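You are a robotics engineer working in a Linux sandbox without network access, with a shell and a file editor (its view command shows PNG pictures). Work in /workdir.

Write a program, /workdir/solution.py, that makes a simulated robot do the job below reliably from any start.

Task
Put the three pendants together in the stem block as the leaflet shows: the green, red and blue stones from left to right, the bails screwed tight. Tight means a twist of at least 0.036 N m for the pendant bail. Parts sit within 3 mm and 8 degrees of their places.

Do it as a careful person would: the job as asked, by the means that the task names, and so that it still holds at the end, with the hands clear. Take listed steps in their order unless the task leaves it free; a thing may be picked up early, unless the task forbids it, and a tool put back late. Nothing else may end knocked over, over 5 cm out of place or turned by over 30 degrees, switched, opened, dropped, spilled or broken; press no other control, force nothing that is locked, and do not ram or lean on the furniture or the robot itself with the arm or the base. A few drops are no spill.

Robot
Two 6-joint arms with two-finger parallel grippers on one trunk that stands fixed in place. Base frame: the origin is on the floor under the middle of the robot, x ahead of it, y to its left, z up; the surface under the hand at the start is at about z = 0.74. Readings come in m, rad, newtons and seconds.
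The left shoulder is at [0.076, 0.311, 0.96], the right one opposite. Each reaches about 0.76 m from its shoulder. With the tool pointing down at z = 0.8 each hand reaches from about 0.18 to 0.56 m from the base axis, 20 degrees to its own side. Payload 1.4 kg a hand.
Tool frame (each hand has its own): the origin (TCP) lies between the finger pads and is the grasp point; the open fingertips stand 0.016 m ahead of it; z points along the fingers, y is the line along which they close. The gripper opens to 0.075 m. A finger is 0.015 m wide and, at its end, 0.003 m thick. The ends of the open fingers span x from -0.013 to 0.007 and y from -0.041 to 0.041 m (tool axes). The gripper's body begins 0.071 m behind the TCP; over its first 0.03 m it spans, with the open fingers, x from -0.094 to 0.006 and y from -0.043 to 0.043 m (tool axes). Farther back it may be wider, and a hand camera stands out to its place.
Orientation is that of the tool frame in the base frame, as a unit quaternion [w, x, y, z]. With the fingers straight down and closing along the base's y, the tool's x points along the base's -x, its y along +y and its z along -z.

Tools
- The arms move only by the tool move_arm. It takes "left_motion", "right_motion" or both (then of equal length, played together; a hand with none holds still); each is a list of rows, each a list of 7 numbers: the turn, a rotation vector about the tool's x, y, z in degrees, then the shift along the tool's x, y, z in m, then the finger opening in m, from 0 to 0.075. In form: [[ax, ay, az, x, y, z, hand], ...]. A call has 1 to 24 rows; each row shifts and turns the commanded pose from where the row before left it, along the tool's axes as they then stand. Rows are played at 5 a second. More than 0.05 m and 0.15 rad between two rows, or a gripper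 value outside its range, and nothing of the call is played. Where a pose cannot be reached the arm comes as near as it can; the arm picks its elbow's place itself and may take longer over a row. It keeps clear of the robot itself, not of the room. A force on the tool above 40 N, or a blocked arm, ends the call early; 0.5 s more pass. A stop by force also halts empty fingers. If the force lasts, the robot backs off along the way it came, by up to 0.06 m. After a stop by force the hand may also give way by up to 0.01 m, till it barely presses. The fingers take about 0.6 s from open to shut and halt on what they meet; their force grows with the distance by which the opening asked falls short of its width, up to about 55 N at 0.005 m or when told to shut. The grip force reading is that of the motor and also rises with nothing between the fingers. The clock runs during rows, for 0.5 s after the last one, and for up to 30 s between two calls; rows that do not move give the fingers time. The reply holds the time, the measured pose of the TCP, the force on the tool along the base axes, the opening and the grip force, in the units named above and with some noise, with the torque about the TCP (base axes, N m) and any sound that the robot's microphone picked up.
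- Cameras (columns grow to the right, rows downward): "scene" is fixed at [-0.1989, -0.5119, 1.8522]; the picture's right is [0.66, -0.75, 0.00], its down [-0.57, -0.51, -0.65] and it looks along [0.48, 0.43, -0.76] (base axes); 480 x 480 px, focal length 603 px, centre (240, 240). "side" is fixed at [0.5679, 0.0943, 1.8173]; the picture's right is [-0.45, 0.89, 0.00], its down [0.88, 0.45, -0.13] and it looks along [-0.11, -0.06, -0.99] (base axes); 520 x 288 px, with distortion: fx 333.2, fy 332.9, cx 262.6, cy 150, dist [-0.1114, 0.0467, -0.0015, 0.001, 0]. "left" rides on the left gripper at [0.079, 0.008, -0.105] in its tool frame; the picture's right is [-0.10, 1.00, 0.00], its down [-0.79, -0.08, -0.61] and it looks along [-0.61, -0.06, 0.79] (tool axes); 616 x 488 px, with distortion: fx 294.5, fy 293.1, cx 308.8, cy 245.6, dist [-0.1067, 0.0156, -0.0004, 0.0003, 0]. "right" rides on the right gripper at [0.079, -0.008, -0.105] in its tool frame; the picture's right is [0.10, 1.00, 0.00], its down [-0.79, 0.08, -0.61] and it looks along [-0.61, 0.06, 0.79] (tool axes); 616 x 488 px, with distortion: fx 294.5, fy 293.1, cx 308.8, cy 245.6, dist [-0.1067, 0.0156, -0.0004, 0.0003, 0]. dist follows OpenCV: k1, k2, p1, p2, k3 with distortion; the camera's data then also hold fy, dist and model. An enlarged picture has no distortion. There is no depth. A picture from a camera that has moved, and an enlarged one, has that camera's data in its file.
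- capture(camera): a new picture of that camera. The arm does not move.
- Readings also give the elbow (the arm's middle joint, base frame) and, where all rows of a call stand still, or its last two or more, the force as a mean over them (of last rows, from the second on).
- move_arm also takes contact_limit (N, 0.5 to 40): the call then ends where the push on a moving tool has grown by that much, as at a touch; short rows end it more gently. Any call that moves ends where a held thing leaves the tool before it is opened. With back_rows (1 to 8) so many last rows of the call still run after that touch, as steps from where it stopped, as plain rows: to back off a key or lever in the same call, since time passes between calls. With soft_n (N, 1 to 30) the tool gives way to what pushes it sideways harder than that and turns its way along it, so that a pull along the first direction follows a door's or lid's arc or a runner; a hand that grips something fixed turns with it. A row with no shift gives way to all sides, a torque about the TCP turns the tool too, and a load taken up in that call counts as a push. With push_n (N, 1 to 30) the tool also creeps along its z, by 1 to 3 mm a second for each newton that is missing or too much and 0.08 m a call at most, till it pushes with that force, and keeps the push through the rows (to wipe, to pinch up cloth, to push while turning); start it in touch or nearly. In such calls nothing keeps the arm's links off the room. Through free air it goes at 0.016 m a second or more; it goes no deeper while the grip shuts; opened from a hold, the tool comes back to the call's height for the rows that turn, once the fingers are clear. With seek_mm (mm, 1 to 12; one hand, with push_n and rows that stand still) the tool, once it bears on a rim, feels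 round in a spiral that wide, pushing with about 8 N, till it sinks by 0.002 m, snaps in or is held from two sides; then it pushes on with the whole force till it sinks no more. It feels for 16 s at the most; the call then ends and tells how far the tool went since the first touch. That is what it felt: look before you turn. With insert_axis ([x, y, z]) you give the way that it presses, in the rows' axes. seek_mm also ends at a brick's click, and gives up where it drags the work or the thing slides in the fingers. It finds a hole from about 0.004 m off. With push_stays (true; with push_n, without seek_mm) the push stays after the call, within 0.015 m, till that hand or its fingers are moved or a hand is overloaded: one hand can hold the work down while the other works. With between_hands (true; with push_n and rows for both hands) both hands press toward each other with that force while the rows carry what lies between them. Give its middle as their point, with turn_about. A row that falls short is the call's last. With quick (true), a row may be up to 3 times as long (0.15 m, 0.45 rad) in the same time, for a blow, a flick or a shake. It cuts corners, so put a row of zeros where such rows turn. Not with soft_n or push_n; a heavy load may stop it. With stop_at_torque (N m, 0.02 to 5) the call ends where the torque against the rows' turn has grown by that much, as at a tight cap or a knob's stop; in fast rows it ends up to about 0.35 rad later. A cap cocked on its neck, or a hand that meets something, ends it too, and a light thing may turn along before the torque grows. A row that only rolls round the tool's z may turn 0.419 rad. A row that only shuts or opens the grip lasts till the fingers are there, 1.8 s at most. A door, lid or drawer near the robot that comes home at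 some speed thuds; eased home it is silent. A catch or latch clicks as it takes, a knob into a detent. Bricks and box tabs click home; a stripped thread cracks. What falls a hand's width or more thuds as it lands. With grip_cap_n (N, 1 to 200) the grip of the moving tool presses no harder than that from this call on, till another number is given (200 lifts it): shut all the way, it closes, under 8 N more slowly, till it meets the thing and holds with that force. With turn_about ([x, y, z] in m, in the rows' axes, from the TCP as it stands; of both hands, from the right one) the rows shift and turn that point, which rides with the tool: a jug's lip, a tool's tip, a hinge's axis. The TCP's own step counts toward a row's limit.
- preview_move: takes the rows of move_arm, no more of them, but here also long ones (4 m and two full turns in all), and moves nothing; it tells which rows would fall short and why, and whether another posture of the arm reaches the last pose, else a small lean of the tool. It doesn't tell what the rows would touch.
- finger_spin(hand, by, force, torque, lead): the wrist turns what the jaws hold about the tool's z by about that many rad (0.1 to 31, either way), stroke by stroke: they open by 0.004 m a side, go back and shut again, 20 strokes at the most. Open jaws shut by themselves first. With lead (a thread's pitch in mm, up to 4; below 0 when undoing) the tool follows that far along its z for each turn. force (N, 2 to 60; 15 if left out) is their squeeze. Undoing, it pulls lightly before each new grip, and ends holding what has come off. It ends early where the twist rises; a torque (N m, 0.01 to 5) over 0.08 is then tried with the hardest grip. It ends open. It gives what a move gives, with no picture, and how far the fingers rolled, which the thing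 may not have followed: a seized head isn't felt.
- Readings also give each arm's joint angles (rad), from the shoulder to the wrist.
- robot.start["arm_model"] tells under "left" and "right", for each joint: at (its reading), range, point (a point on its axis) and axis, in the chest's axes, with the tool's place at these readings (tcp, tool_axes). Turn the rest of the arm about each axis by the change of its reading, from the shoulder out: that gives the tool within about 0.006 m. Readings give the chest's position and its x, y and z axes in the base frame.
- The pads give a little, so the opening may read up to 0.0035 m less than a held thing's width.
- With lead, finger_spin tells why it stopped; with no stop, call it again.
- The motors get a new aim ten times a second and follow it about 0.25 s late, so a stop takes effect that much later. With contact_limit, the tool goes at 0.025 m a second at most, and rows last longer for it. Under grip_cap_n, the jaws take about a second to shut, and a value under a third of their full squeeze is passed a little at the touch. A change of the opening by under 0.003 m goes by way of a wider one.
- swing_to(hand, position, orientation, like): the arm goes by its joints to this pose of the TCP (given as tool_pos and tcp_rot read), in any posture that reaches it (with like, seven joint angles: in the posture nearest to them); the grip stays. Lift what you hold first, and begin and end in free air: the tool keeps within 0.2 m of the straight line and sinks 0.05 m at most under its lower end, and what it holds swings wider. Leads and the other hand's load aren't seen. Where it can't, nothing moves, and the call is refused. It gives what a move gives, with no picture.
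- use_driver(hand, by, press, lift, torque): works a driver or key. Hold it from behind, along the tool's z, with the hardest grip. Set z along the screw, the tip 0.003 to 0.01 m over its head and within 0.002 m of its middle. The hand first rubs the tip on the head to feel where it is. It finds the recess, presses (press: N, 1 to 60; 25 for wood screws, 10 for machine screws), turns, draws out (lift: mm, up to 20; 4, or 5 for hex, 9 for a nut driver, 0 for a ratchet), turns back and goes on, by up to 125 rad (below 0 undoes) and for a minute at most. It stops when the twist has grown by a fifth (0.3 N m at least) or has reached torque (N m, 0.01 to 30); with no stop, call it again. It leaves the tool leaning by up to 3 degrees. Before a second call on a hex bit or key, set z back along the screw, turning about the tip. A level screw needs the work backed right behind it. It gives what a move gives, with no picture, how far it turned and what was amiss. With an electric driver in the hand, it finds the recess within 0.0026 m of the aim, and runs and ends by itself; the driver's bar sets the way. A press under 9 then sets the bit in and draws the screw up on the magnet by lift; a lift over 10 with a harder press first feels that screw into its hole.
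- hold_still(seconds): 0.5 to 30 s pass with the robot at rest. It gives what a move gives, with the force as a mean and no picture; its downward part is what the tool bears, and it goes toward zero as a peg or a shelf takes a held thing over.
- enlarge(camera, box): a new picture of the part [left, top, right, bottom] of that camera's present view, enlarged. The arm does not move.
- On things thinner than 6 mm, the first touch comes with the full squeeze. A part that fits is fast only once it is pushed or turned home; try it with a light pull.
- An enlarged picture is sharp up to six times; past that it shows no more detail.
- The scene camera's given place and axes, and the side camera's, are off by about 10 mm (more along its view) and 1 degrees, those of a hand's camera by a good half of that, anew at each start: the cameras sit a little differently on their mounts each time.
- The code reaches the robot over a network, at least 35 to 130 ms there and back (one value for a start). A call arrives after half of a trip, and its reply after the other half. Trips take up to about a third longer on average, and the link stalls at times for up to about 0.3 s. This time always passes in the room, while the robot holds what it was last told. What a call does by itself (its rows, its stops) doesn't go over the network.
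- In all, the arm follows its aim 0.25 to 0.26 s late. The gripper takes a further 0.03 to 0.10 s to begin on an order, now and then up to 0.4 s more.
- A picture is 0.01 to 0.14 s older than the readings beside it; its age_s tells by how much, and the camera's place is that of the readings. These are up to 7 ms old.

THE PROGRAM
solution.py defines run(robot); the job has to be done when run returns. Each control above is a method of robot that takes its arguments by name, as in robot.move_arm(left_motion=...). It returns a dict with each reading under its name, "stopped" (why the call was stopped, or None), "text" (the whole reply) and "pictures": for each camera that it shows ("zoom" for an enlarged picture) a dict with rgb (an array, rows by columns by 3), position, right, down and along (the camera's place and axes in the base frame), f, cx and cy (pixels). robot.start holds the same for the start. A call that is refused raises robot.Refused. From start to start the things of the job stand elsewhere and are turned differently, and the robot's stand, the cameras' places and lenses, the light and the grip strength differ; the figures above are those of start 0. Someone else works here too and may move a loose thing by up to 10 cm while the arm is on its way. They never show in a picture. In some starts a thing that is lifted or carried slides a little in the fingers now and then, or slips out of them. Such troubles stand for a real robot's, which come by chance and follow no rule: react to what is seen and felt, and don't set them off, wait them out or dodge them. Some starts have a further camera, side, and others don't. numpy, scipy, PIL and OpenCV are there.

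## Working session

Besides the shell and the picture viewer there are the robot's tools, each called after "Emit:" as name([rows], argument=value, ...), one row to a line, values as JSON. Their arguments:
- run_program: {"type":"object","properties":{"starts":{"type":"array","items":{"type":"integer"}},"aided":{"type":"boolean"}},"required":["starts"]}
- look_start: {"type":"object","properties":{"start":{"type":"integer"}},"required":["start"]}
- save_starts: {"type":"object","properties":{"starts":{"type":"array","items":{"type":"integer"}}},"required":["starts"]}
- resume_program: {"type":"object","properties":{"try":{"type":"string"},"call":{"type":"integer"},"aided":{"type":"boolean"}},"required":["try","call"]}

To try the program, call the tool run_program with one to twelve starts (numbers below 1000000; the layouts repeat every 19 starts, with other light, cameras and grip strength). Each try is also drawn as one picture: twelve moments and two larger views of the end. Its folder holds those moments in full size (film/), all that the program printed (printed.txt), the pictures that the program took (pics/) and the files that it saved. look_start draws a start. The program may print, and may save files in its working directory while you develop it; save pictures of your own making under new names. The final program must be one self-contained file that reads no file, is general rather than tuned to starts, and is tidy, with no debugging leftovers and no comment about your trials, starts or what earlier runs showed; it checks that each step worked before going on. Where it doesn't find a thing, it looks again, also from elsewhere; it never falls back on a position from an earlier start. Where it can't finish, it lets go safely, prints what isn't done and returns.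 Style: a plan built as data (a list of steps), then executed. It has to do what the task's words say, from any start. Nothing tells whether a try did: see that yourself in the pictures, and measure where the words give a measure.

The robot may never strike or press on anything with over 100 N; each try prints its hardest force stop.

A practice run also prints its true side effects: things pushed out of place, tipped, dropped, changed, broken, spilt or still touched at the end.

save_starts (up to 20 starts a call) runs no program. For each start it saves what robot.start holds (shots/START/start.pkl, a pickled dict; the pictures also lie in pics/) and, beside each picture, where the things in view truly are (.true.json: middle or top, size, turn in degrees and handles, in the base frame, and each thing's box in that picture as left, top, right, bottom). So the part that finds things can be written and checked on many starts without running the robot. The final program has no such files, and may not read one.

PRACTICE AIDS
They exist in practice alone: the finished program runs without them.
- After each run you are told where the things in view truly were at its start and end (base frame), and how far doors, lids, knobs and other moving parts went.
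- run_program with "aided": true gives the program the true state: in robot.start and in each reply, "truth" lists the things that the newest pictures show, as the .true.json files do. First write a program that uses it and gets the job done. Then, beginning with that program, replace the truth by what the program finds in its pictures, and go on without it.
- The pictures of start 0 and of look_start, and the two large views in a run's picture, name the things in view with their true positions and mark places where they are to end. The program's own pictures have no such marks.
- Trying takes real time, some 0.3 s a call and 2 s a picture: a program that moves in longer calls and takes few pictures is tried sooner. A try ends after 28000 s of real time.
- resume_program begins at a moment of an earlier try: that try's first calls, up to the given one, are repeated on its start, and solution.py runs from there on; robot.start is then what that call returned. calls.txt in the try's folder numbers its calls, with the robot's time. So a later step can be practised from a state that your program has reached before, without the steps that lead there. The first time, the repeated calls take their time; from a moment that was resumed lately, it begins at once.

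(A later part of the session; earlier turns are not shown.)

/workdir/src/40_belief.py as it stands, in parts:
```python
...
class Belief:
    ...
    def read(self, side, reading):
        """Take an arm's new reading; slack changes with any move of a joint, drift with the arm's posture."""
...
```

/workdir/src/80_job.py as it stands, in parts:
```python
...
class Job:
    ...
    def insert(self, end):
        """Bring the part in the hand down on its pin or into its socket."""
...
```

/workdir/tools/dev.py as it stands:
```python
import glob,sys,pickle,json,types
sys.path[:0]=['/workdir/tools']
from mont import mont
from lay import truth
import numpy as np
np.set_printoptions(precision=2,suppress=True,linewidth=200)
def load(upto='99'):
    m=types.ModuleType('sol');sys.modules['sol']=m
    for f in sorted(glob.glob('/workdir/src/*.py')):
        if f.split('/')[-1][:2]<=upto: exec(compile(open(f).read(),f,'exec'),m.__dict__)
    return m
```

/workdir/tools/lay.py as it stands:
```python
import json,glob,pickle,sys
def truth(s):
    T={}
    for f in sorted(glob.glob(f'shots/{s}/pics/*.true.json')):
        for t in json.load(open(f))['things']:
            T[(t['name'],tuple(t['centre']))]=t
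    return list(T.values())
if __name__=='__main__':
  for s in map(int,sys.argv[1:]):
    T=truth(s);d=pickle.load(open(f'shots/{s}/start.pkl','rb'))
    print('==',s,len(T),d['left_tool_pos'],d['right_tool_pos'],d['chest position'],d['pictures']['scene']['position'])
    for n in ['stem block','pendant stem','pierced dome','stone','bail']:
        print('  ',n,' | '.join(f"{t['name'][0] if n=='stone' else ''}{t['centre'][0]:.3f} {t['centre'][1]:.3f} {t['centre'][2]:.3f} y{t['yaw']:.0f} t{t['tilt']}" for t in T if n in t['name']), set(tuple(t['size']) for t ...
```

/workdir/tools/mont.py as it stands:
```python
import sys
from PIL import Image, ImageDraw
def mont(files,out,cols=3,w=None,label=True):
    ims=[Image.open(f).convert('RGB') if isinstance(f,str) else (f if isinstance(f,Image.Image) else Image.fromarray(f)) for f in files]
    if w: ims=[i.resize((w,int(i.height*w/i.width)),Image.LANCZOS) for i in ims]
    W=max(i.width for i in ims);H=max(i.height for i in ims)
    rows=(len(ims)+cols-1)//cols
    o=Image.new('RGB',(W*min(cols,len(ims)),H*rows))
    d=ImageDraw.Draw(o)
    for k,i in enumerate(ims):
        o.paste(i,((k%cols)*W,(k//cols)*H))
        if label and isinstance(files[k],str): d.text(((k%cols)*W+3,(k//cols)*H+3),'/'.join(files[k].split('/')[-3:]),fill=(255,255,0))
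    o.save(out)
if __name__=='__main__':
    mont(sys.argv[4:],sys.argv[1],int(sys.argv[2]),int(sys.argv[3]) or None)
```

View /workdir/tmp/m.png

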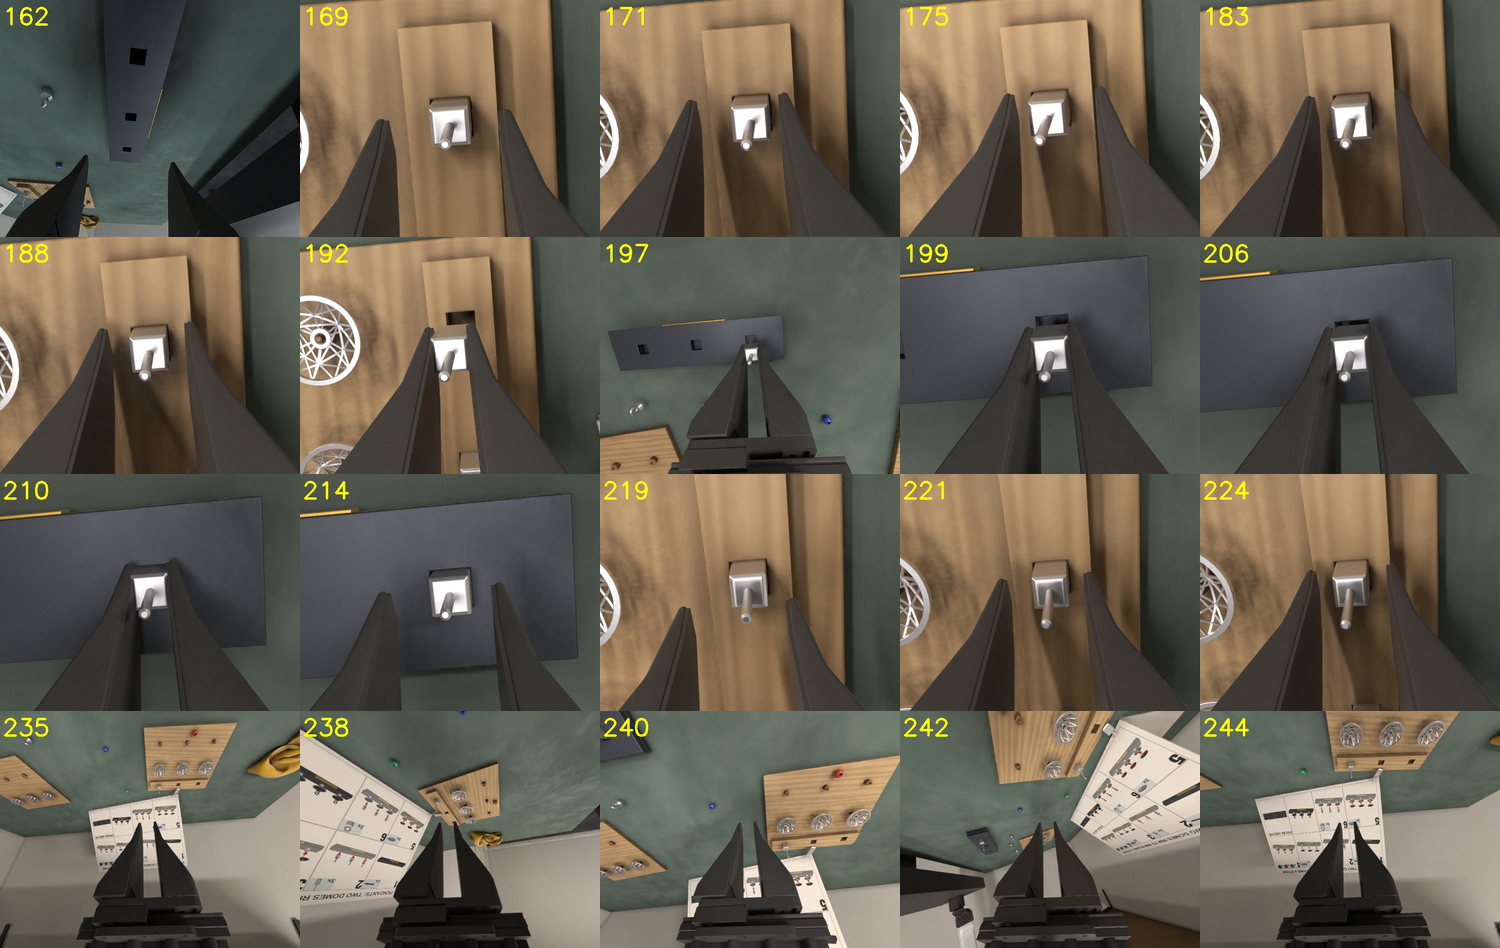

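```bash
cd /workdir && cat src/80_job.py
```

```text
# ---------------------------------------------------------------- the steps of the job

@dataclass(frozen=True)
class Part:
    name: str
    kind: Kind
    slot: int             # which socket it belongs to
    label: str = "metal"  # its colour
    home: tuple = None    # the board on which it is laid out, and its row and height there in mm


# Places to look at, for the left arm: x, y, distance, and the hand's tilt, lean and roll.
LOOKOUTS = [(.53, .28, .32, 25, 0, 0), (.53, .27, .2, 10, 25, 70), (.44, .25, .12, 0, 0, 0), (.53, .27, .2, 30, -25, -70),
            (.64, .3, .25, 35, 0, 0), (.6, .04, .25, 40, 0, 0), (.48, .02, .3, 30, 0, 0), (.46, .05, .18, 20, -20, 60),
            (.44, .06, .17, 20, 15, -60), (.34, .05, .24, 12, 0, 0)]


GRASPED, SLID = spread((.7, .4, .5), (2, 3, 1)), spread((2, .3, 3), (1.5, 7, 1.5))
SEATED, SHIFTED = spread((.3, .3, .25), (.5, .5, 2.5)), spread((2, 2, .5), (3, 3, 3))
TIGHT = .06  # N m, well above what is asked
WEDGED = 22  # N, more than it takes to slide the block
TRIES = np.array([(0, 0), (0, 0), (1, 0), (-1, 0), (0, 1), (0, -1), (2, 0), (-2, 0)]) * MM


def laid_out(part):
    """A part's pose on its board, its deviations, and the board."""
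    board, row, height = part.home
    return level_pose(SLOTS[part.slot] * MM, row * MM, height * MM), spread((.8, .8, .3), 1.5), board


def lookout(side, x, y, distance, tilt, lean, roll):
    sign = SIDES[side]
    place = np.array([x, sign * y, TABLE + .01])
    axes = hand_axes(bearing(side, place), tilt * DEG, sign * lean * DEG, sign * roll * DEG)
    return pose(place - distance * axes[:, 2], axes)


def vantage(arm, place, height, lean=0, roll=0):
    """A pose from which a hand looks at a place."""
    for tilt in range(15, 55, 5):
        axes = hand_axes(bearing(arm.side, place), tilt * DEG, lean * DEG, roll * DEG)
        tool = pose(place + axes[:, 2] * (TABLE + height - place[2]) / axes[2, 2], axes)
        if arm.joints_for(tool, .05) is not None:
            break
    return tool


class Job:
    def __init__(self, robot):
        self.robot, self.scene = robot, Scene()
        self.arms = [Arm(robot, self.scene, side) for side in SIDES]
        self.views, self.mounted, self.failed = [], [], []
        self.held = self.grasped = None  # the arm and the part in its hand, and the part's pose in that hand

    def use(self, arm):
        """Get the other arm out of the way."""
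        for other in self.arms:
            if other is not arm:
                other.park()
        return arm

    def arm_for(self, place):
        return self.use(max(self.arms, key=lambda arm: SIDES[arm.side] * place[1] - .08 * arm.parked))

    def observe(self, arm, name, *landmarks, margin=.025):
        """Look at a thing and what is round it; gives the names of those that are there."""
        scene = self.scene
        view = arm.look(np.concatenate([scene.points(thing) for thing in (name, *landmarks) if thing == name or thing not in SLABS]), margin)
        plays = {name: SLID if scene.parents[name] == arm.tool else SHIFTED}
        return {thing for thing in dict.fromkeys((name, *landmarks, *scene.slabs())) if scene.see(view, thing, plays.get(thing))}

    # ---- finding things

    def survey(self):
        """Find the boards and the block, and learn the arms' errors from seeing them from many sides."""
        scene, fingers, self.views = self.scene, [], []
        for arm in self.arms:
            arm.park()
        for arm in self.arms:
            self.use(arm).swing(pose((.26, .3 * SIDES[arm.side], .84), hand_axes(0, -20 * DEG)))
            fingers.append(arm.look(carry(arm.frame(), box(10, 90, -25, 16)), .015))
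            if not scene.see_fingers(fingers[-1]):
                raise Trouble(f"the {arm.side} camera does not show the fingers")
            for aim in LOOKOUTS:
                arm.swing(lookout(arm.side, *aim))
                self.views.append(arm.look())
        for side in SIDES:
            own = [view for view in self.views if view.side == side]
            scene.find_slab(own[:1], f"{side} board")
            for view in own:
                scene.see(view, f"{side} board")
        scene.doubt_arms()
        for view in fingers:
            scene.see_fingers(view)
        merits = dict.fromkeys(SLABS, 0)
        for name in SLABS:
            scene.find_slab(self.views, name)
        for view in self.views:
            for name in sorted(SLABS, key=lambda name: name != f"{view.side} board"):
                merits[name] += scene.see(view, name)
        if min(merits.values()) < 3:
            raise Trouble(f"the {min(merits, key=merits.get)} is not to be seen")
        if sum(scene.plate_vote(view) for view in self.views) < 0:
            scene.values["block"] = scene.values["block"] @ level_pose(0, 0, 0, np.pi)

    def take_stock(self, parts):
        for part in parts:
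            if part.home:
                self.scene.add(part.name, part.kind.shape, *laid_out(part))
        self.find([part for part in parts if part.name not in self.scene.shapes])

    def sweep(self):
        for arm in self.arms:
            for aim in LOOKOUTS:
                self.use(arm).travel(lookout(arm.side, *aim))
                yield arm.look()

    def find(self, parts):
        """Find loose parts in the latest views, and else in new ones from all round."""
        missing, tried = list(parts), []
        for view in itertools.chain(self.views, self.sweep()):
            for label, place, area in self.scene.blobs(view):
                alike = [part for part in missing if part.label == label and part.kind.area[0] < area / MM ** 2 < part.kind.area[1]]
                if alike and all(norm(place - other) > .015 for other in tried) and (label != "metal" or place[0] < LEAFLET_FOOT):
                    if self.identify(alike[0], place):
                        missing.remove(alike[0])
                    else:
                        tried.append(place)
            if not missing:
                return
        raise Trouble("not found: " + ", ".join(part.name for part in missing))

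    def identify(self, part, place):
        """Look closely at a place from two sides, and enter the part in the scene if it lies there."""
        scene, arm, views = self.scene, self.arm_for(place), []
        first = 1 if arm.reading.joints[5] > 0 else -1
        for sign in (first, -first):
            arm.travel(vantage(arm, place, .105, 10 * sign, 55 * sign))
            views.append(arm.look(place[None], .05))
            for name in scene.slabs():
                scene.see(views[-1], name)
        known = part.name in scene.values
        seeds = [laid_out(part)] if part.home else []
        if known and norm((place - self.seat(part)[:3, 3])[:2]) < 8 * MM:
            seeds += self.seated_poses(part, self.bearer(part))
        if scene.discover(views, part.name, part.kind, seeds):
            return True
        for order in (views, views[::-1]):
            spots = [spot for label, spot, area in scene.blobs(order[0])
                     if label == part.label and area > part.kind.area[0] * MM ** 2 and norm(spot - place) < .05]
            if known and not spots:
                spots = [scene.frame(part.name)[:3, 3]]
            for spot in sorted(spots, key=lambda spot: norm(spot - place))[:1]:
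                if scene.discover(order, part.name, part.kind, scene.resting_poses(order[0], part.kind, spot)):
                    return True
        return False

    # ---- the block

    def bring_block(self, leeway):
        """Slide the block to where both hands can work over it, with its plate towards the robot."""
        scene = self.scene
        for slack in np.linspace(1, 2.4, 8):
            if (np.abs(gap(BENCH, scene.frame("block"))) < slack * leeway).all() or len(route := drag_route(scene)) < 3:
                return
            arm, hold, count = block_grasp(scene, self.arms, route)
            self.use(arm).opening = 70 * MM
            arm.travel(raised(route[0] @ hold, HOVER))
            for height in (.02, 0):
                if "block" not in self.observe(arm, "block", margin=0):
                    raise Trouble("the block is not where it was")
                arm.glide(raised(scene.frame("block") @ hold, height))
            arm.grip(0)
            scene.hang("block", arm.tool, spread(1, .5))
            try:
                for frame in route[1:count] + 6 * [route[count - 1]]:
                    if abs(arm.reading.opening - 53 * MM) > 6 * MM:
                        raise Trouble("the block is not in the fingers")
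                    goal = frame @ inverse(scene.values["block"])
                    aim = arm.joints_near(raised(goal, np.clip(MM - arm.miss(goal)[2], 0, 5 * MM)))  # never bear down on it
                    arm.play([aim + np.clip(.85 * (arm.command - arm.reading.joints), -.1, .1)], pace=.012, rest=0)
                    if arm.force > WEDGED or (np.abs(gap(route[count - 1], scene.frame("block"))) < spread(5, 3)).all():
                        break
            finally:
                here = scene.frame("block")
                scene.hang("block", None, spread((8, 8, 0), (0, 0, 6)), level_pose(*here[:2, 3], TABLE, yaw_of(here)))
            arm.grip(70 * MM)
            arm.lift(.09, pace=.02)
            if "block" not in self.observe(arm, "block"):
                raise Trouble("the block is not where it was let go")
        raise Trouble("the block does not get to its place")

    # ---- the parts

    def seat(self, part):
        """Where a part belongs, as things stand."""
        if part.kind is STEM:
            return self.scene.frame("block") @ level_pose(SLOTS[part.slot] * MM, 0, STEM.seat)
        return self.scene.frame(self.bearer(part)) @ level_pose(0, 0, part.kind.seat - STEM.seat)

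    def seated_poses(self, part, parent):
        """The poses that a part may have on its seat, each with its deviations and parent."""
        seat = inverse(self.scene.frame(parent)) @ self.seat(part)
        if part.kind is not BAIL:
            return [(seat, SHIFTED, parent)]
        return [(level_pose(0, 0, seat[2, 3] + 1.5 * MM, yaw * DEG), spread((1, 1, 2), (2, 2, 12)), parent) for yaw in range(0, 180, 30)]

    def in_place(self, part):
        offset = gap(self.seat(part), self.scene.frame(part.name))[:3]
        return norm(offset * (1, 1, .4 if part.kind is BAIL else 1)) < 3 * MM  # a bail has yet to be screwed down

    def stack(self, part):
        """The parts under a part in its pendant."""
        return [other.name for other in self.mounted if other.slot == part.slot and other != part]

    def bearer(self, part):
        return (*self.stack(part), "block")[0]

    def landmark(self, part):
        """What shows best where a part's pin or socket is."""
        return ["block", *(other.name for other in self.mounted if other.slot == part.slot and other != part and other.kind is not STONE)][-1]

    def endings(self, part, leeway=0):
        """The two ways to get rid of a part again: seating it, and setting it down."""
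        return (seating(self.scene.room(part.name, *self.stack(part)), part.kind, self.seat(part), part.kind.slant + leeway),
                staging(self.scene, part.name, part.kind))

    def pick(self, part):
        """Take a part so that it can be seated, or failing that, so that it can be set down more handily."""
        scene, name, kind = self.scene, part.name, part.kind
        endings = self.endings(part)
        grasp = best_grasp(scene, self.arms, name, kind, lambda *hold: min(ending(*hold)[0] for ending in endings), self.failed)
        if grasp is None:
            raise Trouble(f"no hand can take the {name}")
        arm, self.views = self.use(grasp.arm), []
        self.failed.append(grasp)

        def goal(height):
            return pose(carry(scene.frame(name), kind.grip * Z) + height * Z) @ grasp.tool

        def check():
            if name not in self.observe(arm, name):
                scene.forget(name)
                self.failed.remove(grasp)
                raise Trouble(f"the {name} is not where it was")
        arm.opening = grasp.opening
        arm.travel(goal(HOVER))
        check()
        arm.glide(goal(.014))
        check()
        for _ in range(3):
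            arm.approach(goal(0), tolerance=1.1 * MM)
            arm.hold()
            check()
            if norm(arm.miss(goal(0))) < 1.8 * MM:
                break
        else:
            arm.unlearn()
        arm.grip(0, kind.squeeze)
        held = right_way_up(kind, inverse(arm.frame()) @ scene.frame(name))
        if kind in (STEM, BAIL):  # the fingers square it up
            faces = (*held[:3, :2].T, *-held[:3, :2].T) if kind is STEM else [unit(held[:3, :2] @ held[1, :2])]
            held = nudged(held, np.r_[0, 0, 0, np.cross(max(faces, key=lambda normal: normal[1]), Y)])
        held[1, 3] -= carry(held, kind.grip * Z)[1]
        scene.put(name, held, GRASPED, arm.tool)
        self.held, self.grasped = (arm, part), held
        arm.lift(HOVER)
        self.check_held()
        self.failed = []

    def holds(self):
        """Whether the fingers still have the part; if not, it is given up for lost."""
        arm, part = self.held
        if not -4 * MM < arm.reading.opening - part.kind.width < 2.5 * MM:
            self.held = None
            self.scene.forget(part.name)
        return self.held is not None

    def check_held(self, *landmarks, **options):
        """Look at the part in the hand; tells whether one of the landmarks shows too."""
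        arm, part = self.held
        if not self.holds():
            raise Trouble(f"the {part.name} is not in the fingers")
        self.scene.put(part.name, self.grasped, GRASPED, arm.tool)
        return bool(self.observe(arm, part.name, *landmarks, **options) & set(landmarks))

    def release(self, parent, deviations, frame=None):
        (arm, part), self.held = self.held, None
        self.scene.hang(part.name, parent, deviations, frame)
        arm.grip(part.kind.width + 12 * MM)
        arm.lift(HOVER)

    def set_down(self):
        """Put the part in the hand on a free spot of the table."""
        scene, (arm, part) = self.scene, self.held
        ending = staging(scene, part.name, part.kind)
        arm.travel(raised(ending(arm, scene.values[part.name])[1], HOVER))
        self.check_held()
        goal = ending(arm, scene.values[part.name])[1]
        arm.glide(raised(goal, .02), raised(goal, .008))
        arm.sink(1.5 * MM - arm.miss(goal)[2])
        self.release(None, SHIFTED)
        scene.forget(part.name)

    def insert(self, end):
        """Bring the part in the hand down on its pin or into its socket."""
        scene, (arm, part) = self.scene, self.held
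        kind, landmark = part.kind, self.landmark(part)
        entry = (BLOCK_TOP if kind is STEM else PIN_TIP) - kind.seat - kind.mouth

        def goal(height, aside=(0, 0)):
            seat, held = self.seat(part), scene.values[part.name]
            yaw = yaw_of(inverse(seat) @ end @ held)
            yaw -= wrapped(yaw, np.pi / 2) * (kind is STEM)
            tool = seat @ level_pose(0, 0, entry + height, yaw) @ inverse(held)
            return pose(aside[0] * np.cross(tool[:3, 1], Z) + aside[1] * tool[:3, 1]) @ tool, carry(held, kind.mouth * Z)
        arm.travel(goal(.035)[0])
        if not self.check_held(landmark, "block", margin=.07):
            raise Trouble(f"the {landmark} is not where it was")
        for aside in TRIES:
            arm.glide(goal(.012)[0])
            self.check_held(landmark)
            arm.approach(*goal(.003, aside), tolerance=.7 * MM)
            self.check_held(landmark)
            if norm(arm.miss(*goal(.003, aside))[:2]) > .8 * MM:
                arm.approach(*goal(.003, aside), tolerance=.7 * MM)
            arm.sink(-arm.miss(*goal(kind.let_go - entry))[2])
            if self.has_taken(landmark) if kind is BAIL else self.has_sunk((entry + max(0, kind.let_go)) / 2):
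                return
            if kind is STEM:
                arm.wiggle()
                arm.sink(4 * MM - arm.miss(*goal(kind.let_go - entry))[2], lag=9 * MM)
                if self.has_sunk(entry / 2):
                    return
            arm.lift(max(.003, arm.miss(*goal(.006))[2]))
        raise Trouble(f"the {part.name} does not go in")

    def has_sunk(self, height):
        """Whether the part in the hand is less than some height above its seat, and not beside it."""
        self.check_held()
        part = self.held[1]
        place = (inverse(self.seat(part)) @ self.scene.frame(part.name))[:3, 3]
        return place[2] < height and norm(place[:2]) < 4 * MM

    def has_taken(self, dome):
        """Whether the bail in the hand has taken on its thread: the dome under it then follows a light pull."""
        scene, (arm, part) = self.scene, self.held
        low, resting = arm.frame(), scene.frame(dome)
        aside = low[:3, 1] * np.copysign(2 * MM, low[:3, 1] @ gap(scene.frame(part.name), self.seat(part))[:3])
        for lift in (.005, .008, .01):
            arm.glide(pose(aside + lift * Z) @ low, free=False)
            with scene.supposing():
                scene.loosen(dome, spread((3, 3, 5), 2))
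                seen = dome in self.observe(arm, part.name, dome)
                pulled, followed = -arm.miss(low)[2], gap(scene.frame(dome), resting)[2]
            if followed > max(2.2 * MM, pulled / 2) or pulled > 6.5 * MM:
                break
        if seen and followed < pulled / 3:
            return False
        arm.glide(raised(low, -MM), free=False)
        return True

    def mount(self, part):
        """Put a part in its place, setting it down on the way as often as it takes to get a handy grip."""
        scene, name = self.scene, part.name
        self.bring_block(spread(50, 25))
        for _ in range(8):
            if name not in scene.shapes and not self.identify(part, np.r_[scene.frame(name)[:2, 3], TABLE + .01]):
                self.find([part])
            if self.in_place(part):
                return self.mounted.append(part)
            self.pick(part)
            arm = self.held[0]
            (cost, end), (detour, _) = (ending(arm, scene.values[name]) for ending in self.endings(part, 5))
            if cost > detour + 3:
                self.set_down()
                continue
            self.insert(end)
            seat = self.seat(part)
            self.release(self.bearer(part), SEATED, seat @ level_pose(0, 0, 0, yaw_of(inverse(seat) @ scene.frame(name))))
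            if name not in self.observe(arm, name, self.landmark(part)):
                scene.forget(name)
        raise Trouble(f"the {name} does not get to its place")

    def find_bail(self, arm, part):
        """Look at a bail on its stem; gives the angle of its loop."""
        scene, dome = self.scene, self.landmark(part)
        view = arm.look(np.r_[carry(scene.frame(part.name), np.concatenate(BAIL.shape.solids)), scene.points(dome)], .015)
        scene.see(view, "block")
        scene.see(view, dome, SHIFTED)
        if not scene.discover([view], part.name, BAIL, self.seated_poses(part, dome)):
            scene.forget(part.name)
            raise Trouble(f"the {part.name} is not on its stem")
        return yaw_of(scene.frame(part.name))

    def screw(self, part):
        """Turn a bail stroke by stroke till it lags behind the fingers, then harder till the wrist feels it tight."""
        self.bring_block(spread(50, 25))
        if part.name not in self.scene.shapes:
            self.mount(part)
        arm = self.arm_for(self.seat(part)[:3, 3])

        def stroke():
            place = carry(self.seat(part), (BAIL.grip + 1.5 * MM) * Z)
            return [pinching(place, hand_axes(bearing(arm.side, place) + turn * DEG)) for turn in np.linspace(70, -70, 11)]
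        arm.opening = 30 * MM
        arm.travel(raised(stroke()[0], HOVER))
        self.find_bail(arm, part)
        arm.glide(stroke()[0])
        angle, snug, proof = self.find_bail(arm, part), False, 0
        for _ in range(36):
            squeeze, steps, torque = (35, 4, TIGHT) if snug else (BAIL.squeeze, 10, 1)
            start = arm.reading.joints[5]
            arm.grip(0, squeeze)
            stopped = arm.twist(stroke()[1:1 + steps], torque)
            rolled, gripped = arm.reading.joints[5] - start, abs(arm.reading.opening - BAIL.width) < 2.5 * MM
            arm.grip(30 * MM)
            arm.glide(*stroke()[int(abs(rolled) / (15 * DEG))::-1], quick=True)
            before, angle = angle, self.find_bail(arm, part)
            firm = snug and gripped and abs(wrapped(angle - before, np.pi)) < 20 * DEG
            proof = proof + (2 if stopped else 1) if firm else 0  # a hard grip that slips counts half
            snug = stopped or abs(wrapped(angle - before - rolled, np.pi)) > 30 * DEG
            if proof >= 4:
                return arm.lift(HOVER)
        raise Trouble(f"the {part.name} does not get tight")

    def inspect(self, part):
        """Check that a finished pendant stands upright in its socket, with its bail down."""
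        def place():
            return carry(self.scene.frame("block"), (SLOTS[part.slot] * MM, 0, BAIL.seat))
        arm = self.arm_for(place())
        arm.travel(pinching(place() + HOVER * Z, hand_axes(bearing(arm.side, place()), -15 * DEG)))
        self.find_bail(arm, part)
        if norm((self.scene.frame(part.name)[:3, 3] - place()) * (1, 1, .7)) > 3 * MM:
            raise Trouble(f"the {part.name} is not in its place")

    # ---- after trouble, and at the end

    def rest(self):
        """Empty the hands safely and take them away."""
        if self.held and self.holds():
            self.set_down()
        for arm in self.arms:
            if not arm.parked:
                arm.grip(min(OPEN, max(arm.opening, arm.reading.opening + 12 * MM)))
                arm.park()

    def recover(self):
        self.rest()
        self.views = list(self.sweep())
        for name in self.scene.slabs():
            if not self.scene.confirm(self.views, name):
                self.scene.find_slab(self.views, name)
                if not self.scene.confirm(self.views, name):
                    raise Trouble(f"the {name} is not to be seen")
```

```bash
cd /workdir && cat src/60_arm.py && ls runs/040_start259/film
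```

```text
# ---------------------------------------------------------------- moving an arm

FRICTION = np.array([4, 13, 9, 8, 6.5, 6]) * 1e-3  # the shoulder's is for a load of 10 N m
STROKE = np.array([0, 16, 16, -32, 0, 0]) * 1e-3    # lowers the tool by about a centimetre
PINCH = np.array([.4, 0, 12]) * MM
CRUISE = TABLE + .11


def bearing(side, place):
    """The direction from an arm's base to a place."""
    x, y = (place - arm_base(side)[:3, 3])[:2]
    return np.arctan2(y, x)


class Arm:
    """An arm, steered in the scene's frame. Each joint's command leads it by what its friction holds back."""

    def __init__(self, robot, scene, side):
        self.robot, self.scene, self.side = robot, scene, side
        self.tool, self.eye = (side, "tool"), (side, "camera")
        self.opening, self.in_step, self.parked = OPEN, False, False
        self.friction, self.sense = FRICTION, np.zeros(6)
        self.note(robot.start)

    def note(self, reply, command=None):
        """Take in a reply. Without a command, the motors' aim is only roughly known."""
        sign = SIDES[self.side]
        angles = np.delete(reply[f"{self.side}_joint angles"], 2) - np.pi / 2 * np.array([0, 0, 1, 1, 1, 0])
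        joints = angles * (-sign, 1, 1, 1, sign, sign)
        tool, origins, turns = chain(joints)
        slopes = np.cross(np.einsum("jab,jb->ja", turns, AXES), tool[:3, 3] - origins).T
        joints += np.linalg.pinv(slopes) @ (reply[f"{self.side}_tool_pos"] - (arm_base(self.side) @ tool)[:3, 3])
        self.command = joints if command is None else command
        self.in_step &= self.command is command
        self.reading = Reading(joints, np.zeros(6), reply[f"{self.side}_gripper_width"])
        self.force = norm(reply[f"{self.side}_force"])
        self.scene.read(self.side, self.reading)

    def frame(self):
        self.scene.read(self.side, self.reading)
        return self.scene.frame(self.tool)

    def joints_for(self, goal, margin=0.0):
        """The angles that the motors read with the tool at a pose; None if it is out of reach."""
        values = self.scene.values
        true = joints = solve_joints(inverse(values[self.side, "base"]) @ goal @ inverse(values[self.tool]))
        if true is None:
            return None
        for _ in range(1 if margin else 3):
            joints = true - Reading(joints, np.zeros(6), 0).gains() @ values[self.side, "joints"]
        return joints if ((joints > LOWEST + margin) & (joints < HIGHEST - margin)).all() else None

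    def joints_near(self, goal):
        """The angles for a pose, with the fingers tilted outwards as far as it takes to reach it."""
        hinge = rot(bearing(self.side, goal[:3, 3]) * Z) @ Y
        for tilt in np.arange(0, 60, 2) * DEG:
            joints = self.joints_for(nudged(goal, np.r_[0, 0, 0, -tilt * hinge]))
            if joints is not None:
                return joints
        raise Trouble(f"the {self.side} arm cannot reach {goal[:3, 3].round(3)}")

    def leads(self, joints, ways):
        """How far the commands must be ahead of the joints to turn them these ways, or to leave them at rest."""
        leads = ways * self.friction
        leads[1] = (leads[1] - .0025) * gravity_torques(joints)[1] / 10
        return leads

    def play(self, commands, pace=.03, rest=1, **options):
        """Go through a list of joint commands."""
        turn = .25 if options.get("quick") else .11
        path = [chain(self.command)[0]]
        for start, end in itertools.pairwise([self.command, *commands]):
            middle = chain((start + end) / 2)[0]
            ways = 2 * np.array([gap(middle, path[-1]), gap(chain(end)[0], middle)])
            count = int(np.ceil(max(*norm(ways[:, :3]) / pace, *norm(ways[:, 3:]) / turn) - 1e-6))
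            path += [chain(joints)[0] for joints in np.linspace(start, end, count + 1)[1:]]
        steps = [inverse(here) @ there for here, there in itertools.pairwise(path)] + rest * [np.eye(4)]
        rows = [np.r_[rotvec(step[:3, :3]) / DEG, step[:3, 3], self.opening].tolist() for step in steps]
        for first in range(0, len(rows), 24):
            reply = self.robot.move_arm(**{f"{self.side}_motion": rows[first:first + 24]}, **options)
            hitch = reply["stopped"] or "out of reach" in reply["text"] and "out of reach"
            self.note(reply, None if hitch else commands[-1])
            self.parked = False
            if hitch:
                raise Trouble(f"the {self.side} arm stopped: {hitch}")

    def follow(self, route, pace=.008, free=True, **options):
        """Take the joints through a list of angles. In free air, learn from how far they fall short."""
        commands, ways, run, self.sense = [], None, np.zeros(6), .6 * self.sense
        for here, there in itertools.pairwise([self.reading.joints, *route]):
            before, ways = ways, np.sign(there - here) * (np.abs(there - here) > FRICTION / 4)
            run = run * (ways == before) + np.abs(there - here)
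            self.sense = np.clip(self.sense + (there - here) / .008, -1, 1)
            commands += [joints + self.leads(joints, ways) for joints in (here, there)[np.array_equal(ways, before):]]
        self.play(commands, pace, **options)
        if free:
            short = (run > FRICTION) * np.abs(ways) * (self.command - self.reading.joints - self.leads(self.reading.joints, ways))
            short /= max(1, norm(gap(chain(self.command - short)[0], chain(self.command)[0])[:3]) / .004)
            self.friction = np.clip(self.friction + .08 * ways * np.clip(short, -FRICTION, FRICTION), .6 * FRICTION, 1.6 * FRICTION)
            self.command = self.command - .35 * short

    def unlearn(self):
        """Drop what was learnt from moves that were not free after all."""
        self.in_step, self.friction = False, FRICTION

    def eased(self):
        """The present leads, cut down so that the joints do not creep on."""
        joints = self.reading.joints
        return np.clip(self.command - joints, self.leads(joints, -.4), self.leads(joints, .4))

    def hold(self):
        self.play([self.reading.joints + self.eased()], rest=0)

    def grip(self, opening, force=200):
        self.hold()
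        self.opening = opening
        self.play([self.command], rest=2, grip_cap_n=force)

    def swing(self, goal):
        """A wide move through free air; it also makes the motors' aim known."""
        command = self.joints_near(goal)
        aim = arm_base(self.side) @ chain(command)[0]
        turn = Rotation.from_matrix(aim[:3, :3]).as_quat()[[3, 0, 1, 2]]
        reply = self.robot.swing_to(hand=self.side, position=aim[:3, 3].tolist(), orientation=turn.tolist())
        self.in_step, self.parked, self.sense = True, False, np.clip((command - self.reading.joints) / .02, -1, 1)
        self.note(reply, command)
        self.play([self.command])

    def travel(self, goal):
        """Up, over and down to a pose."""
        if self.frame()[2, 3] < CRUISE - .01:
            self.lift(CRUISE - self.frame()[2, 3], pace=.02)
        if not self.in_step:
            self.swing(raised(self.frame(), .02))
        start, first = self.frame(), self.reading.joints
        over = raised(goal, max(0, CRUISE - goal[2, 3]))
        last = self.joints_near(over)
        ends, route = [chain(joints)[0][:3, 3] for joints in (first, last)], []
        for share in np.linspace(0, 1, 3 + int(norm(over[:3, 3] - start[:3, 3]) / .028))[1:]:
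            between = first + share * (last - first)
            straight = solve_joints(pose(ends[0] + share * (ends[1] - ends[0]), chain(between)[0][:3, :3]))
            route.append(straight if straight is not None and ((straight > LOWEST) & (straight < HIGHEST)).all() else between)
        drop = over[2, 3] - goal[2, 3]
        route += [self.joints_near(raised(goal, height)) for height in np.arange(0, drop, .02)[::-1]]
        self.follow(route, .03, rest=2)

    def glide(self, *goals, **options):
        """Straight moves from pose to pose."""
        route = []
        for here, goal in itertools.pairwise([self.frame(), *goals]):
            way = gap(goal, here)
            route += [self.joints_near(nudged(here, share * way)) for share in np.linspace(0, 1, 2 + int(norm(way[:3]) / .016))[1:]]
        self.follow(route, **options)

    def miss(self, goal, focus=PINCH):
        return carry(goal, focus) - carry(self.frame(), focus)

    def approach(self, goal, focus=PINCH, tolerance=.5 * MM):
        """Come down on a pose by the same short stroke, till a point on the tool is in place."""
        there = carry(goal, focus)
        for _ in range(5):
            if norm(gap(goal, self.frame())[3:]) < 1.2 * DEG:
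                here = carry(self.frame(), focus)
                goal = pose(there, rot((bearing(self.side, there) - bearing(self.side, here)) * Z)) @ pose(-here) @ self.frame()
            joints = self.joints_near(goal)
            self.follow([joints - STROKE, joints])
            if norm(self.miss(goal, focus) * (1, 1, .5)) < tolerance:
                return

    def sink(self, depth, lag=3.5 * MM):
        """Go straight down in short steps, till the tool is held back by some lag."""
        start = self.frame()
        lead = np.where(STROKE, self.command - self.reading.joints, self.eased())
        for drop in np.linspace(min(depth, .007), depth, 1 + int(max(0, depth - .003) / .005)):
            self.play([self.joints_near(raised(start, -drop)) + lead], pace=.004)
            if norm(self.miss(raised(start, -drop))) > lag:
                return

    def twist(self, goals, torque):
        """Turn through some poses; tells whether that ended early against so much torque."""
        try:
            self.glide(*goals, free=False, quick=True, stop_at_torque=torque)
        except Trouble as trouble:
            return "torque grew" in str(trouble)
        return False

    def wiggle(self):
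        """Bear down lightly and push round in a circle, to free something that jams."""
        middle, lead = raised(self.frame(), -2 * MM), self.leads(self.reading.joints, np.sign(STROKE) / 2)
        self.play([self.joints_near(pose(aside) @ middle) + lead for aside in [*lathe((5, 0), (5, 0), sides=8), np.zeros(3)]])

    def lift(self, height, **options):
        self.glide(raised(self.frame(), height), free=False, **options)

    def park(self):
        if not self.parked:
            sign = SIDES[self.side]
            self.travel(pose((.25, .42 * sign, .95), hand_axes(.5 * sign)))
            self.parked = True

    def look(self, points=None, margin=.02):
        """A view from the hand's camera, whole or enlarged on some points."""
        lens = self.robot.start["pictures"][self.side]
        size = np.array(lens["rgb"].shape[1::-1])
        middle = half = size / 2
        if points is not None:
            seen = carry(inverse(self.frame() @ self.scene.values[self.eye]), points)
            flat = seen[:, :2] / seen[:, 2:]
            pixels = flat / (1 + .107 * norm(flat)[:, None] ** 2) * lens["f"] + (lens["cx"], lens["cy"])
            extent = np.ptp(pixels, axis=0) + 2 * margin * lens["f"] / seen[:, 2].mean()
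            half = half * np.clip((extent / size).max(), 1 / 5, 1)
            middle = np.clip((pixels.min(0) + pixels.max(0)) / 2, half, size - half)
        reply = self.robot.enlarge(camera=self.side, box=np.r_[middle - half, middle + half].round().astype(int).tolist())
        return View(reply["pictures"]["zoom"], self.side, replace(self.reading, sense=self.sense))
00_0s.png
01_35s.png
02_88s.png
03_136s.png
04_206s.png
05_322s.png
06_464s.png
07_724s.png
08_853s.png
09_1003s.png
10_1238s.png
11_1424s.png
```

View /workdir/runs/040_start259/film.png

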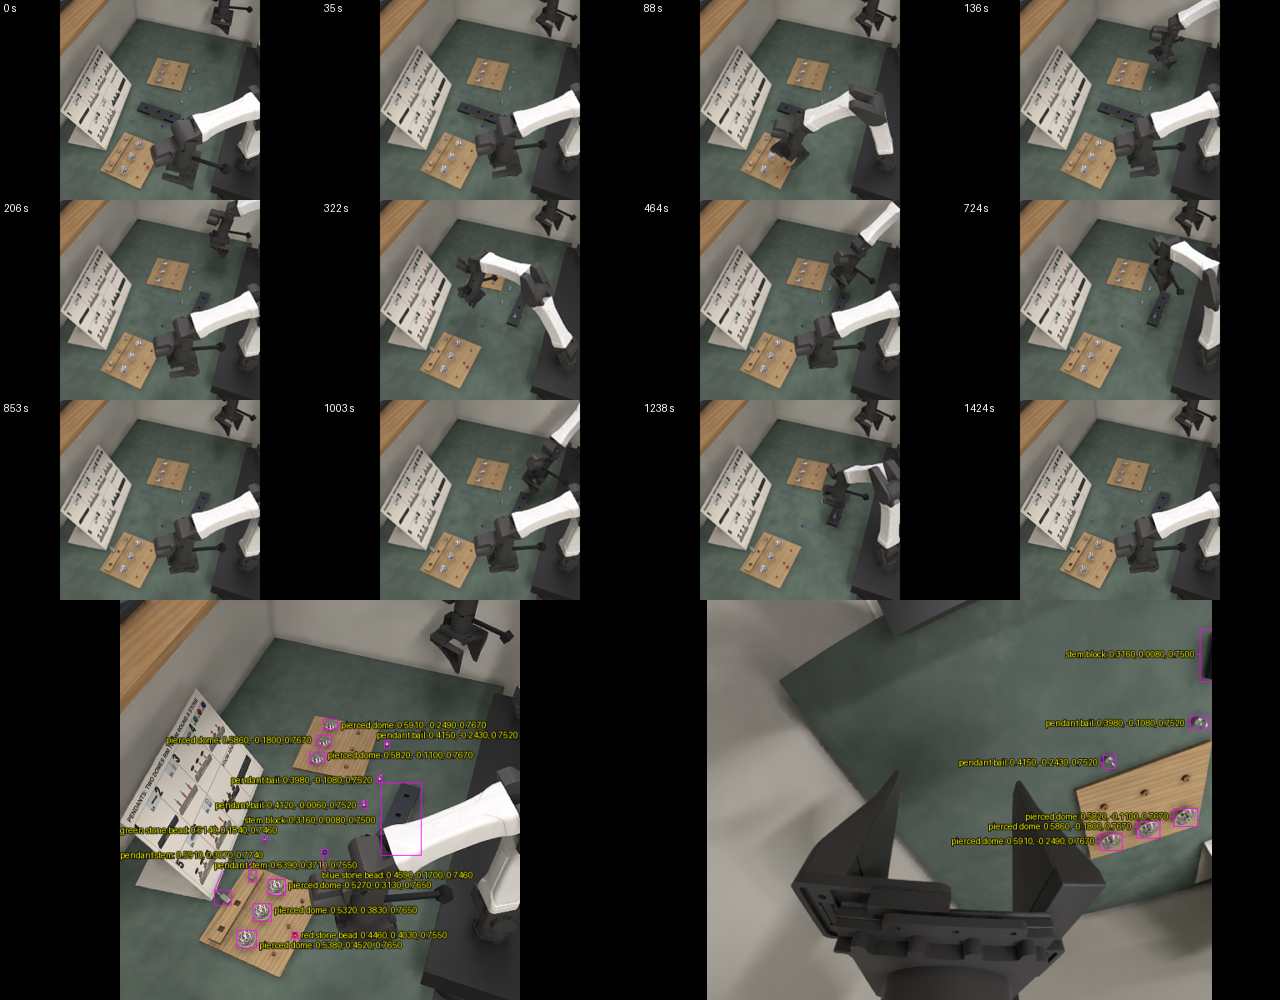

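```bash
cd /workdir && python - <<'E'
import sys,glob;sys.path.insert(0,'tools')
from dev import mont
import numpy as np,cv2
from PIL import Image
ims=[]
for s in (260,265,266,267):
    F=sorted((int(f.split('/')[-1].split('_')[0]),f) for f in glob.glob(f'runs/040_start{s}/pics/*_zoom.png'))
    print(s,len(F),F[-1][0],open(f'runs/040_start{s}/calls.txt').read().split('\n')[-2], repr(open(f'runs/040_start{s}/printed.txt').read()))
    for n,f in F[-3:]:
        im=np.array(Image.open(f).convert('RGB'));cv2.putText(im,f"{s}:{n}",(5,50),0,1.4,(255,255,0),3);ims.append(im)
mont(ims,'tmp/m.png',3,400)
E
cat > solution.py <<'E'
def run(robot):
    print(robot.start["text"])
    robot.enlarge(camera="left", box=[180, 130, 440, 336])
    robot.enlarge(camera="side", box=[290, 160, 420, 232])
    print(robot.hold_still(seconds=1)["text"])
    robot.enlarge(camera="left", box=[180, 130, 440, 336])
E
```

```text
260 257 1204 1140 1936.9 s move_arm ''
265 256 1176 1113 1916.3 s move_arm ''
266 257 1180 1118 1996.1 s move_arm ''
267 267 1189 1127 1924.7 s move_arm ''
```

View /workdir/tmp/m.png

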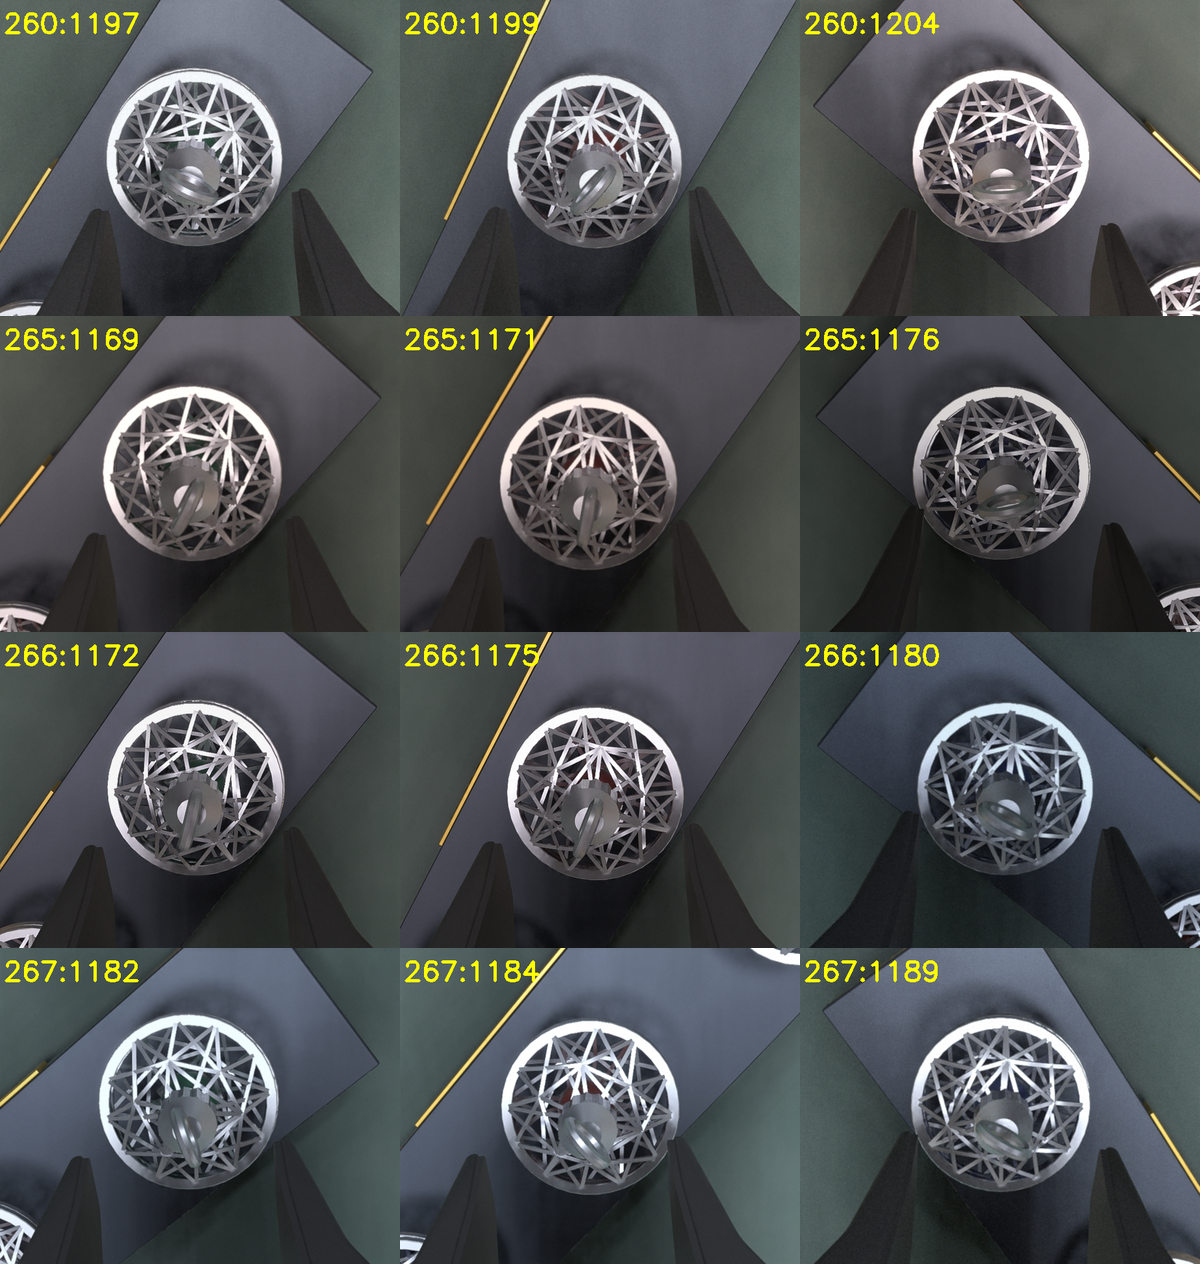

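```bash
cd /workdir && python - <<'E'
import sys,glob;sys.path.insert(0,'tools')
from dev import mont
import numpy as np,cv2
from PIL import Image
ims=[]
for s in (260,265,266,267):
    F=sorted((int(f.split('/')[-1].split('_')[0]),f) for f in glob.glob(f'runs/040_start{s}/pics/*_zoom.png'))
    n,f=F[-3]
    im=np.array(Image.open(f).convert('RGB'));h,w=im.shape[:2]
    c=im[int(.33*h):int(.7*h),int(.33*w):int(.63*w)].astype(float)/255
    c=cv2.GaussianBlur(c,(0,0),1)
    g=c.mean(2,keepdims=True);c=np.clip(g+2*(c-g),0,1)**.6
    c=cv2.resize((c*255).astype(np.uint8),(400,400));cv2.putText(c,str(s),(5,30),0,1,(255,255,0),2);ims.append(c)
mont(ims,'tmp/m.png',4,300)
E
```

```text
(no output)
```

View /workdir/tmp/m.png

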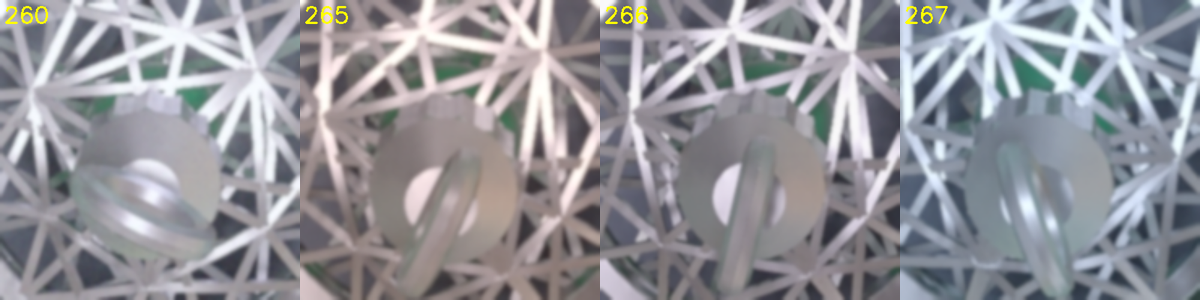

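Emit:
resume_program(try="040_start259", call=194)

```text
start 259: the program ran to its end; ended at 301 s after 4 calls; force stops 0; side effects: stem is still touched; picture: runs/041_start259/film.png
truly, at the start (base frame, m): stem block middle [0.502, 0.105, 0.75], turned 177.0 degrees; pendant stem middle [0.6, 0.447, 0.774], turned -95.0 degrees; pierced dome middle [0.535, 0.452, 0.765], turned -95.0 degrees; green stone bead middle [0.614, 0.184, 0.746], turned -118.0 degrees; pierced dome middle [0.582, -0.11, 0.767], turned -86.0 degrees; pendant stem middle [0.594, 0.377, 0.774], turned -95.0 degrees; pierced dome middle [0.529, 0.383, 0.765], turned -95.0 degrees; red stone bead middle [0.443, 0.403, 0.755], turned 92.0 degrees; pierced dome middle [0.586, -0.18, 0.767], turned -86.0 degrees; pendant stem middle [0.588, 0.307, 0.774], turned -95.0 degrees; pierced dome middle [0.523, 0.313, 0.765], turned -95.0 degrees; blue stone bead middle [0.459, 0.17, 0.746], turned 41.0 degrees; pierced dome middle [0.591, -0.249, 0.767], turned -86.0 degrees; pendant bail middle [0.412, -0.006, 0.752], turned -139.0 degrees; pendant bail middle [0.398, -0.108, 0.752], turned 167.0 degrees; pendant bail middle [0.415, -0.243, 0.752], turned 22.0 degrees
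truly, at the end (base frame, m): stem block middle [0.316, 0.008, 0.75], turned -94.0 degrees; pendant stem middle [0.321, 0.078, 0.774], turned -4.0 degrees; pierced dome middle [0.538, 0.452, 0.765], turned -95.0 degrees; pierced dome middle [0.582, -0.11, 0.767], turned -86.0 degrees; pendant stem middle [0.597, 0.378, 0.774], turned -95.0 degrees; pierced dome middle [0.532, 0.383, 0.765], turned -95.0 degrees; red stone bead middle [0.446, 0.403, 0.755], turned 92.0 degrees; pierced dome middle [0.586, -0.18, 0.767], turned -86.0 degrees; pendant stem middle [0.59, 0.307, 0.774], turned -95.0 degrees; pierced dome middle [0.526, 0.313, 0.765], turned -95.0 degrees; blue stone bead middle [0.459, 0.17, 0.746], turned 41.0 degrees; pierced dome middle [0.591, -0.249, 0.767], turned -86.0 degrees; pendant bail middle [0.412, -0.006, 0.752], turned -139.0 degrees; pendant bail middle [0.398, -0.108, 0.752], turned 167.0 degrees; pendant bail middle [0.415, -0.243, 0.752], turned 22.0 degrees; stone board middle [0.532, 0.383, 0.752], turned -95.0 degrees
t: 299.0
left_tool_pos: [0.5988, 0.3759, 0.7906]
left_tcp_rot: [-0.077, 0.744, 0.658, 0.086]
left_force: [-0.5, 0.0, 0.6]
left_mean force: [-1.14, -0.02, 0.8]
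left_torque: [0.05, 0.06, 0.02]
left_gripper_width: 0.0018
left_grip_force: 32.3
left_joint angles: [0.009, 1.311, 0.0, 0.546, 1.258, 1.803, -1.689]
left_elbow: [0.3348, 0.2979, 1.0281]
right_tool_pos: [0.2572, -0.4266, 0.9521]
right_tcp_rot: [0.021, 0.26, 0.965, 0.004]
right_force: [-1.7, 0.7, 0.5]
right_mean force: [-0.47, 0.44, -0.5]
right_torque: [0.0, -0.01, 0.03]
right_gripper_width: 0.07
right_grip_force: 0.1
right_joint angles: [-0.576, -0.005, 0.0, 1.936, 1.173, 1.55, -0.049]
right_elbow: [0.0762, -0.3102, 1.2241]
left joints allow a turn about the tool's z of: [0.349, -0.175]
chest position: [0.0, -0.0001, 0.96]
chest axes: [[1.0, 0.0, 0.0], [0.0, 1.0, 0.0], [0.0, 0.0, 1.0]]
t: 300.6
left_tool_pos: [0.5989, 0.376, 0.7906]
left_tcp_rot: [-0.077, 0.744, 0.658, 0.086]
left_force: [-1.2, -0.6, 0.9]
left_mean force: [-1.09, -0.09, 1.01]
left_torque: [0.0, 0.05, 0.01]
left_gripper_width: 0.0018
left_grip_force: 32.7
left_joint angles: [0.009, 1.311, 0.0, 0.546, 1.258, 1.803, -1.689]
left_elbow: [0.3348, 0.2979, 1.0281]
right_tool_pos: [0.2572, -0.4266, 0.9521]
right_tcp_rot: [0.021, 0.26, 0.965, 0.004]
right_force: [-1.6, 1.3, -0.1]
right_mean force: [-0.83, 0.65, -0.46]
right_torque: [-0.02, -0.04, 0.05]
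right_gripper_width: 0.07
right_grip_force: 0.1
right_joint angles: [-0.576, -0.005, 0.0, 1.936, 1.173, 1.55, -0.049]
right_elbow: [0.0762, -0.3102, 1.2241]
chest position: [0.0, -0.0001, 0.96]
chest axes: [[1.0, 0.0, 0.0], [0.0, 1.0, 0.0], [0.0, 0.0, 1.0]]
```

```bash
cd /workdir && cp solution.py tmp/probe.py && cp old/final_v9.py solution.py && ls -t runs | head -3
```

```text
041_start259
040_start256
040_start264
```

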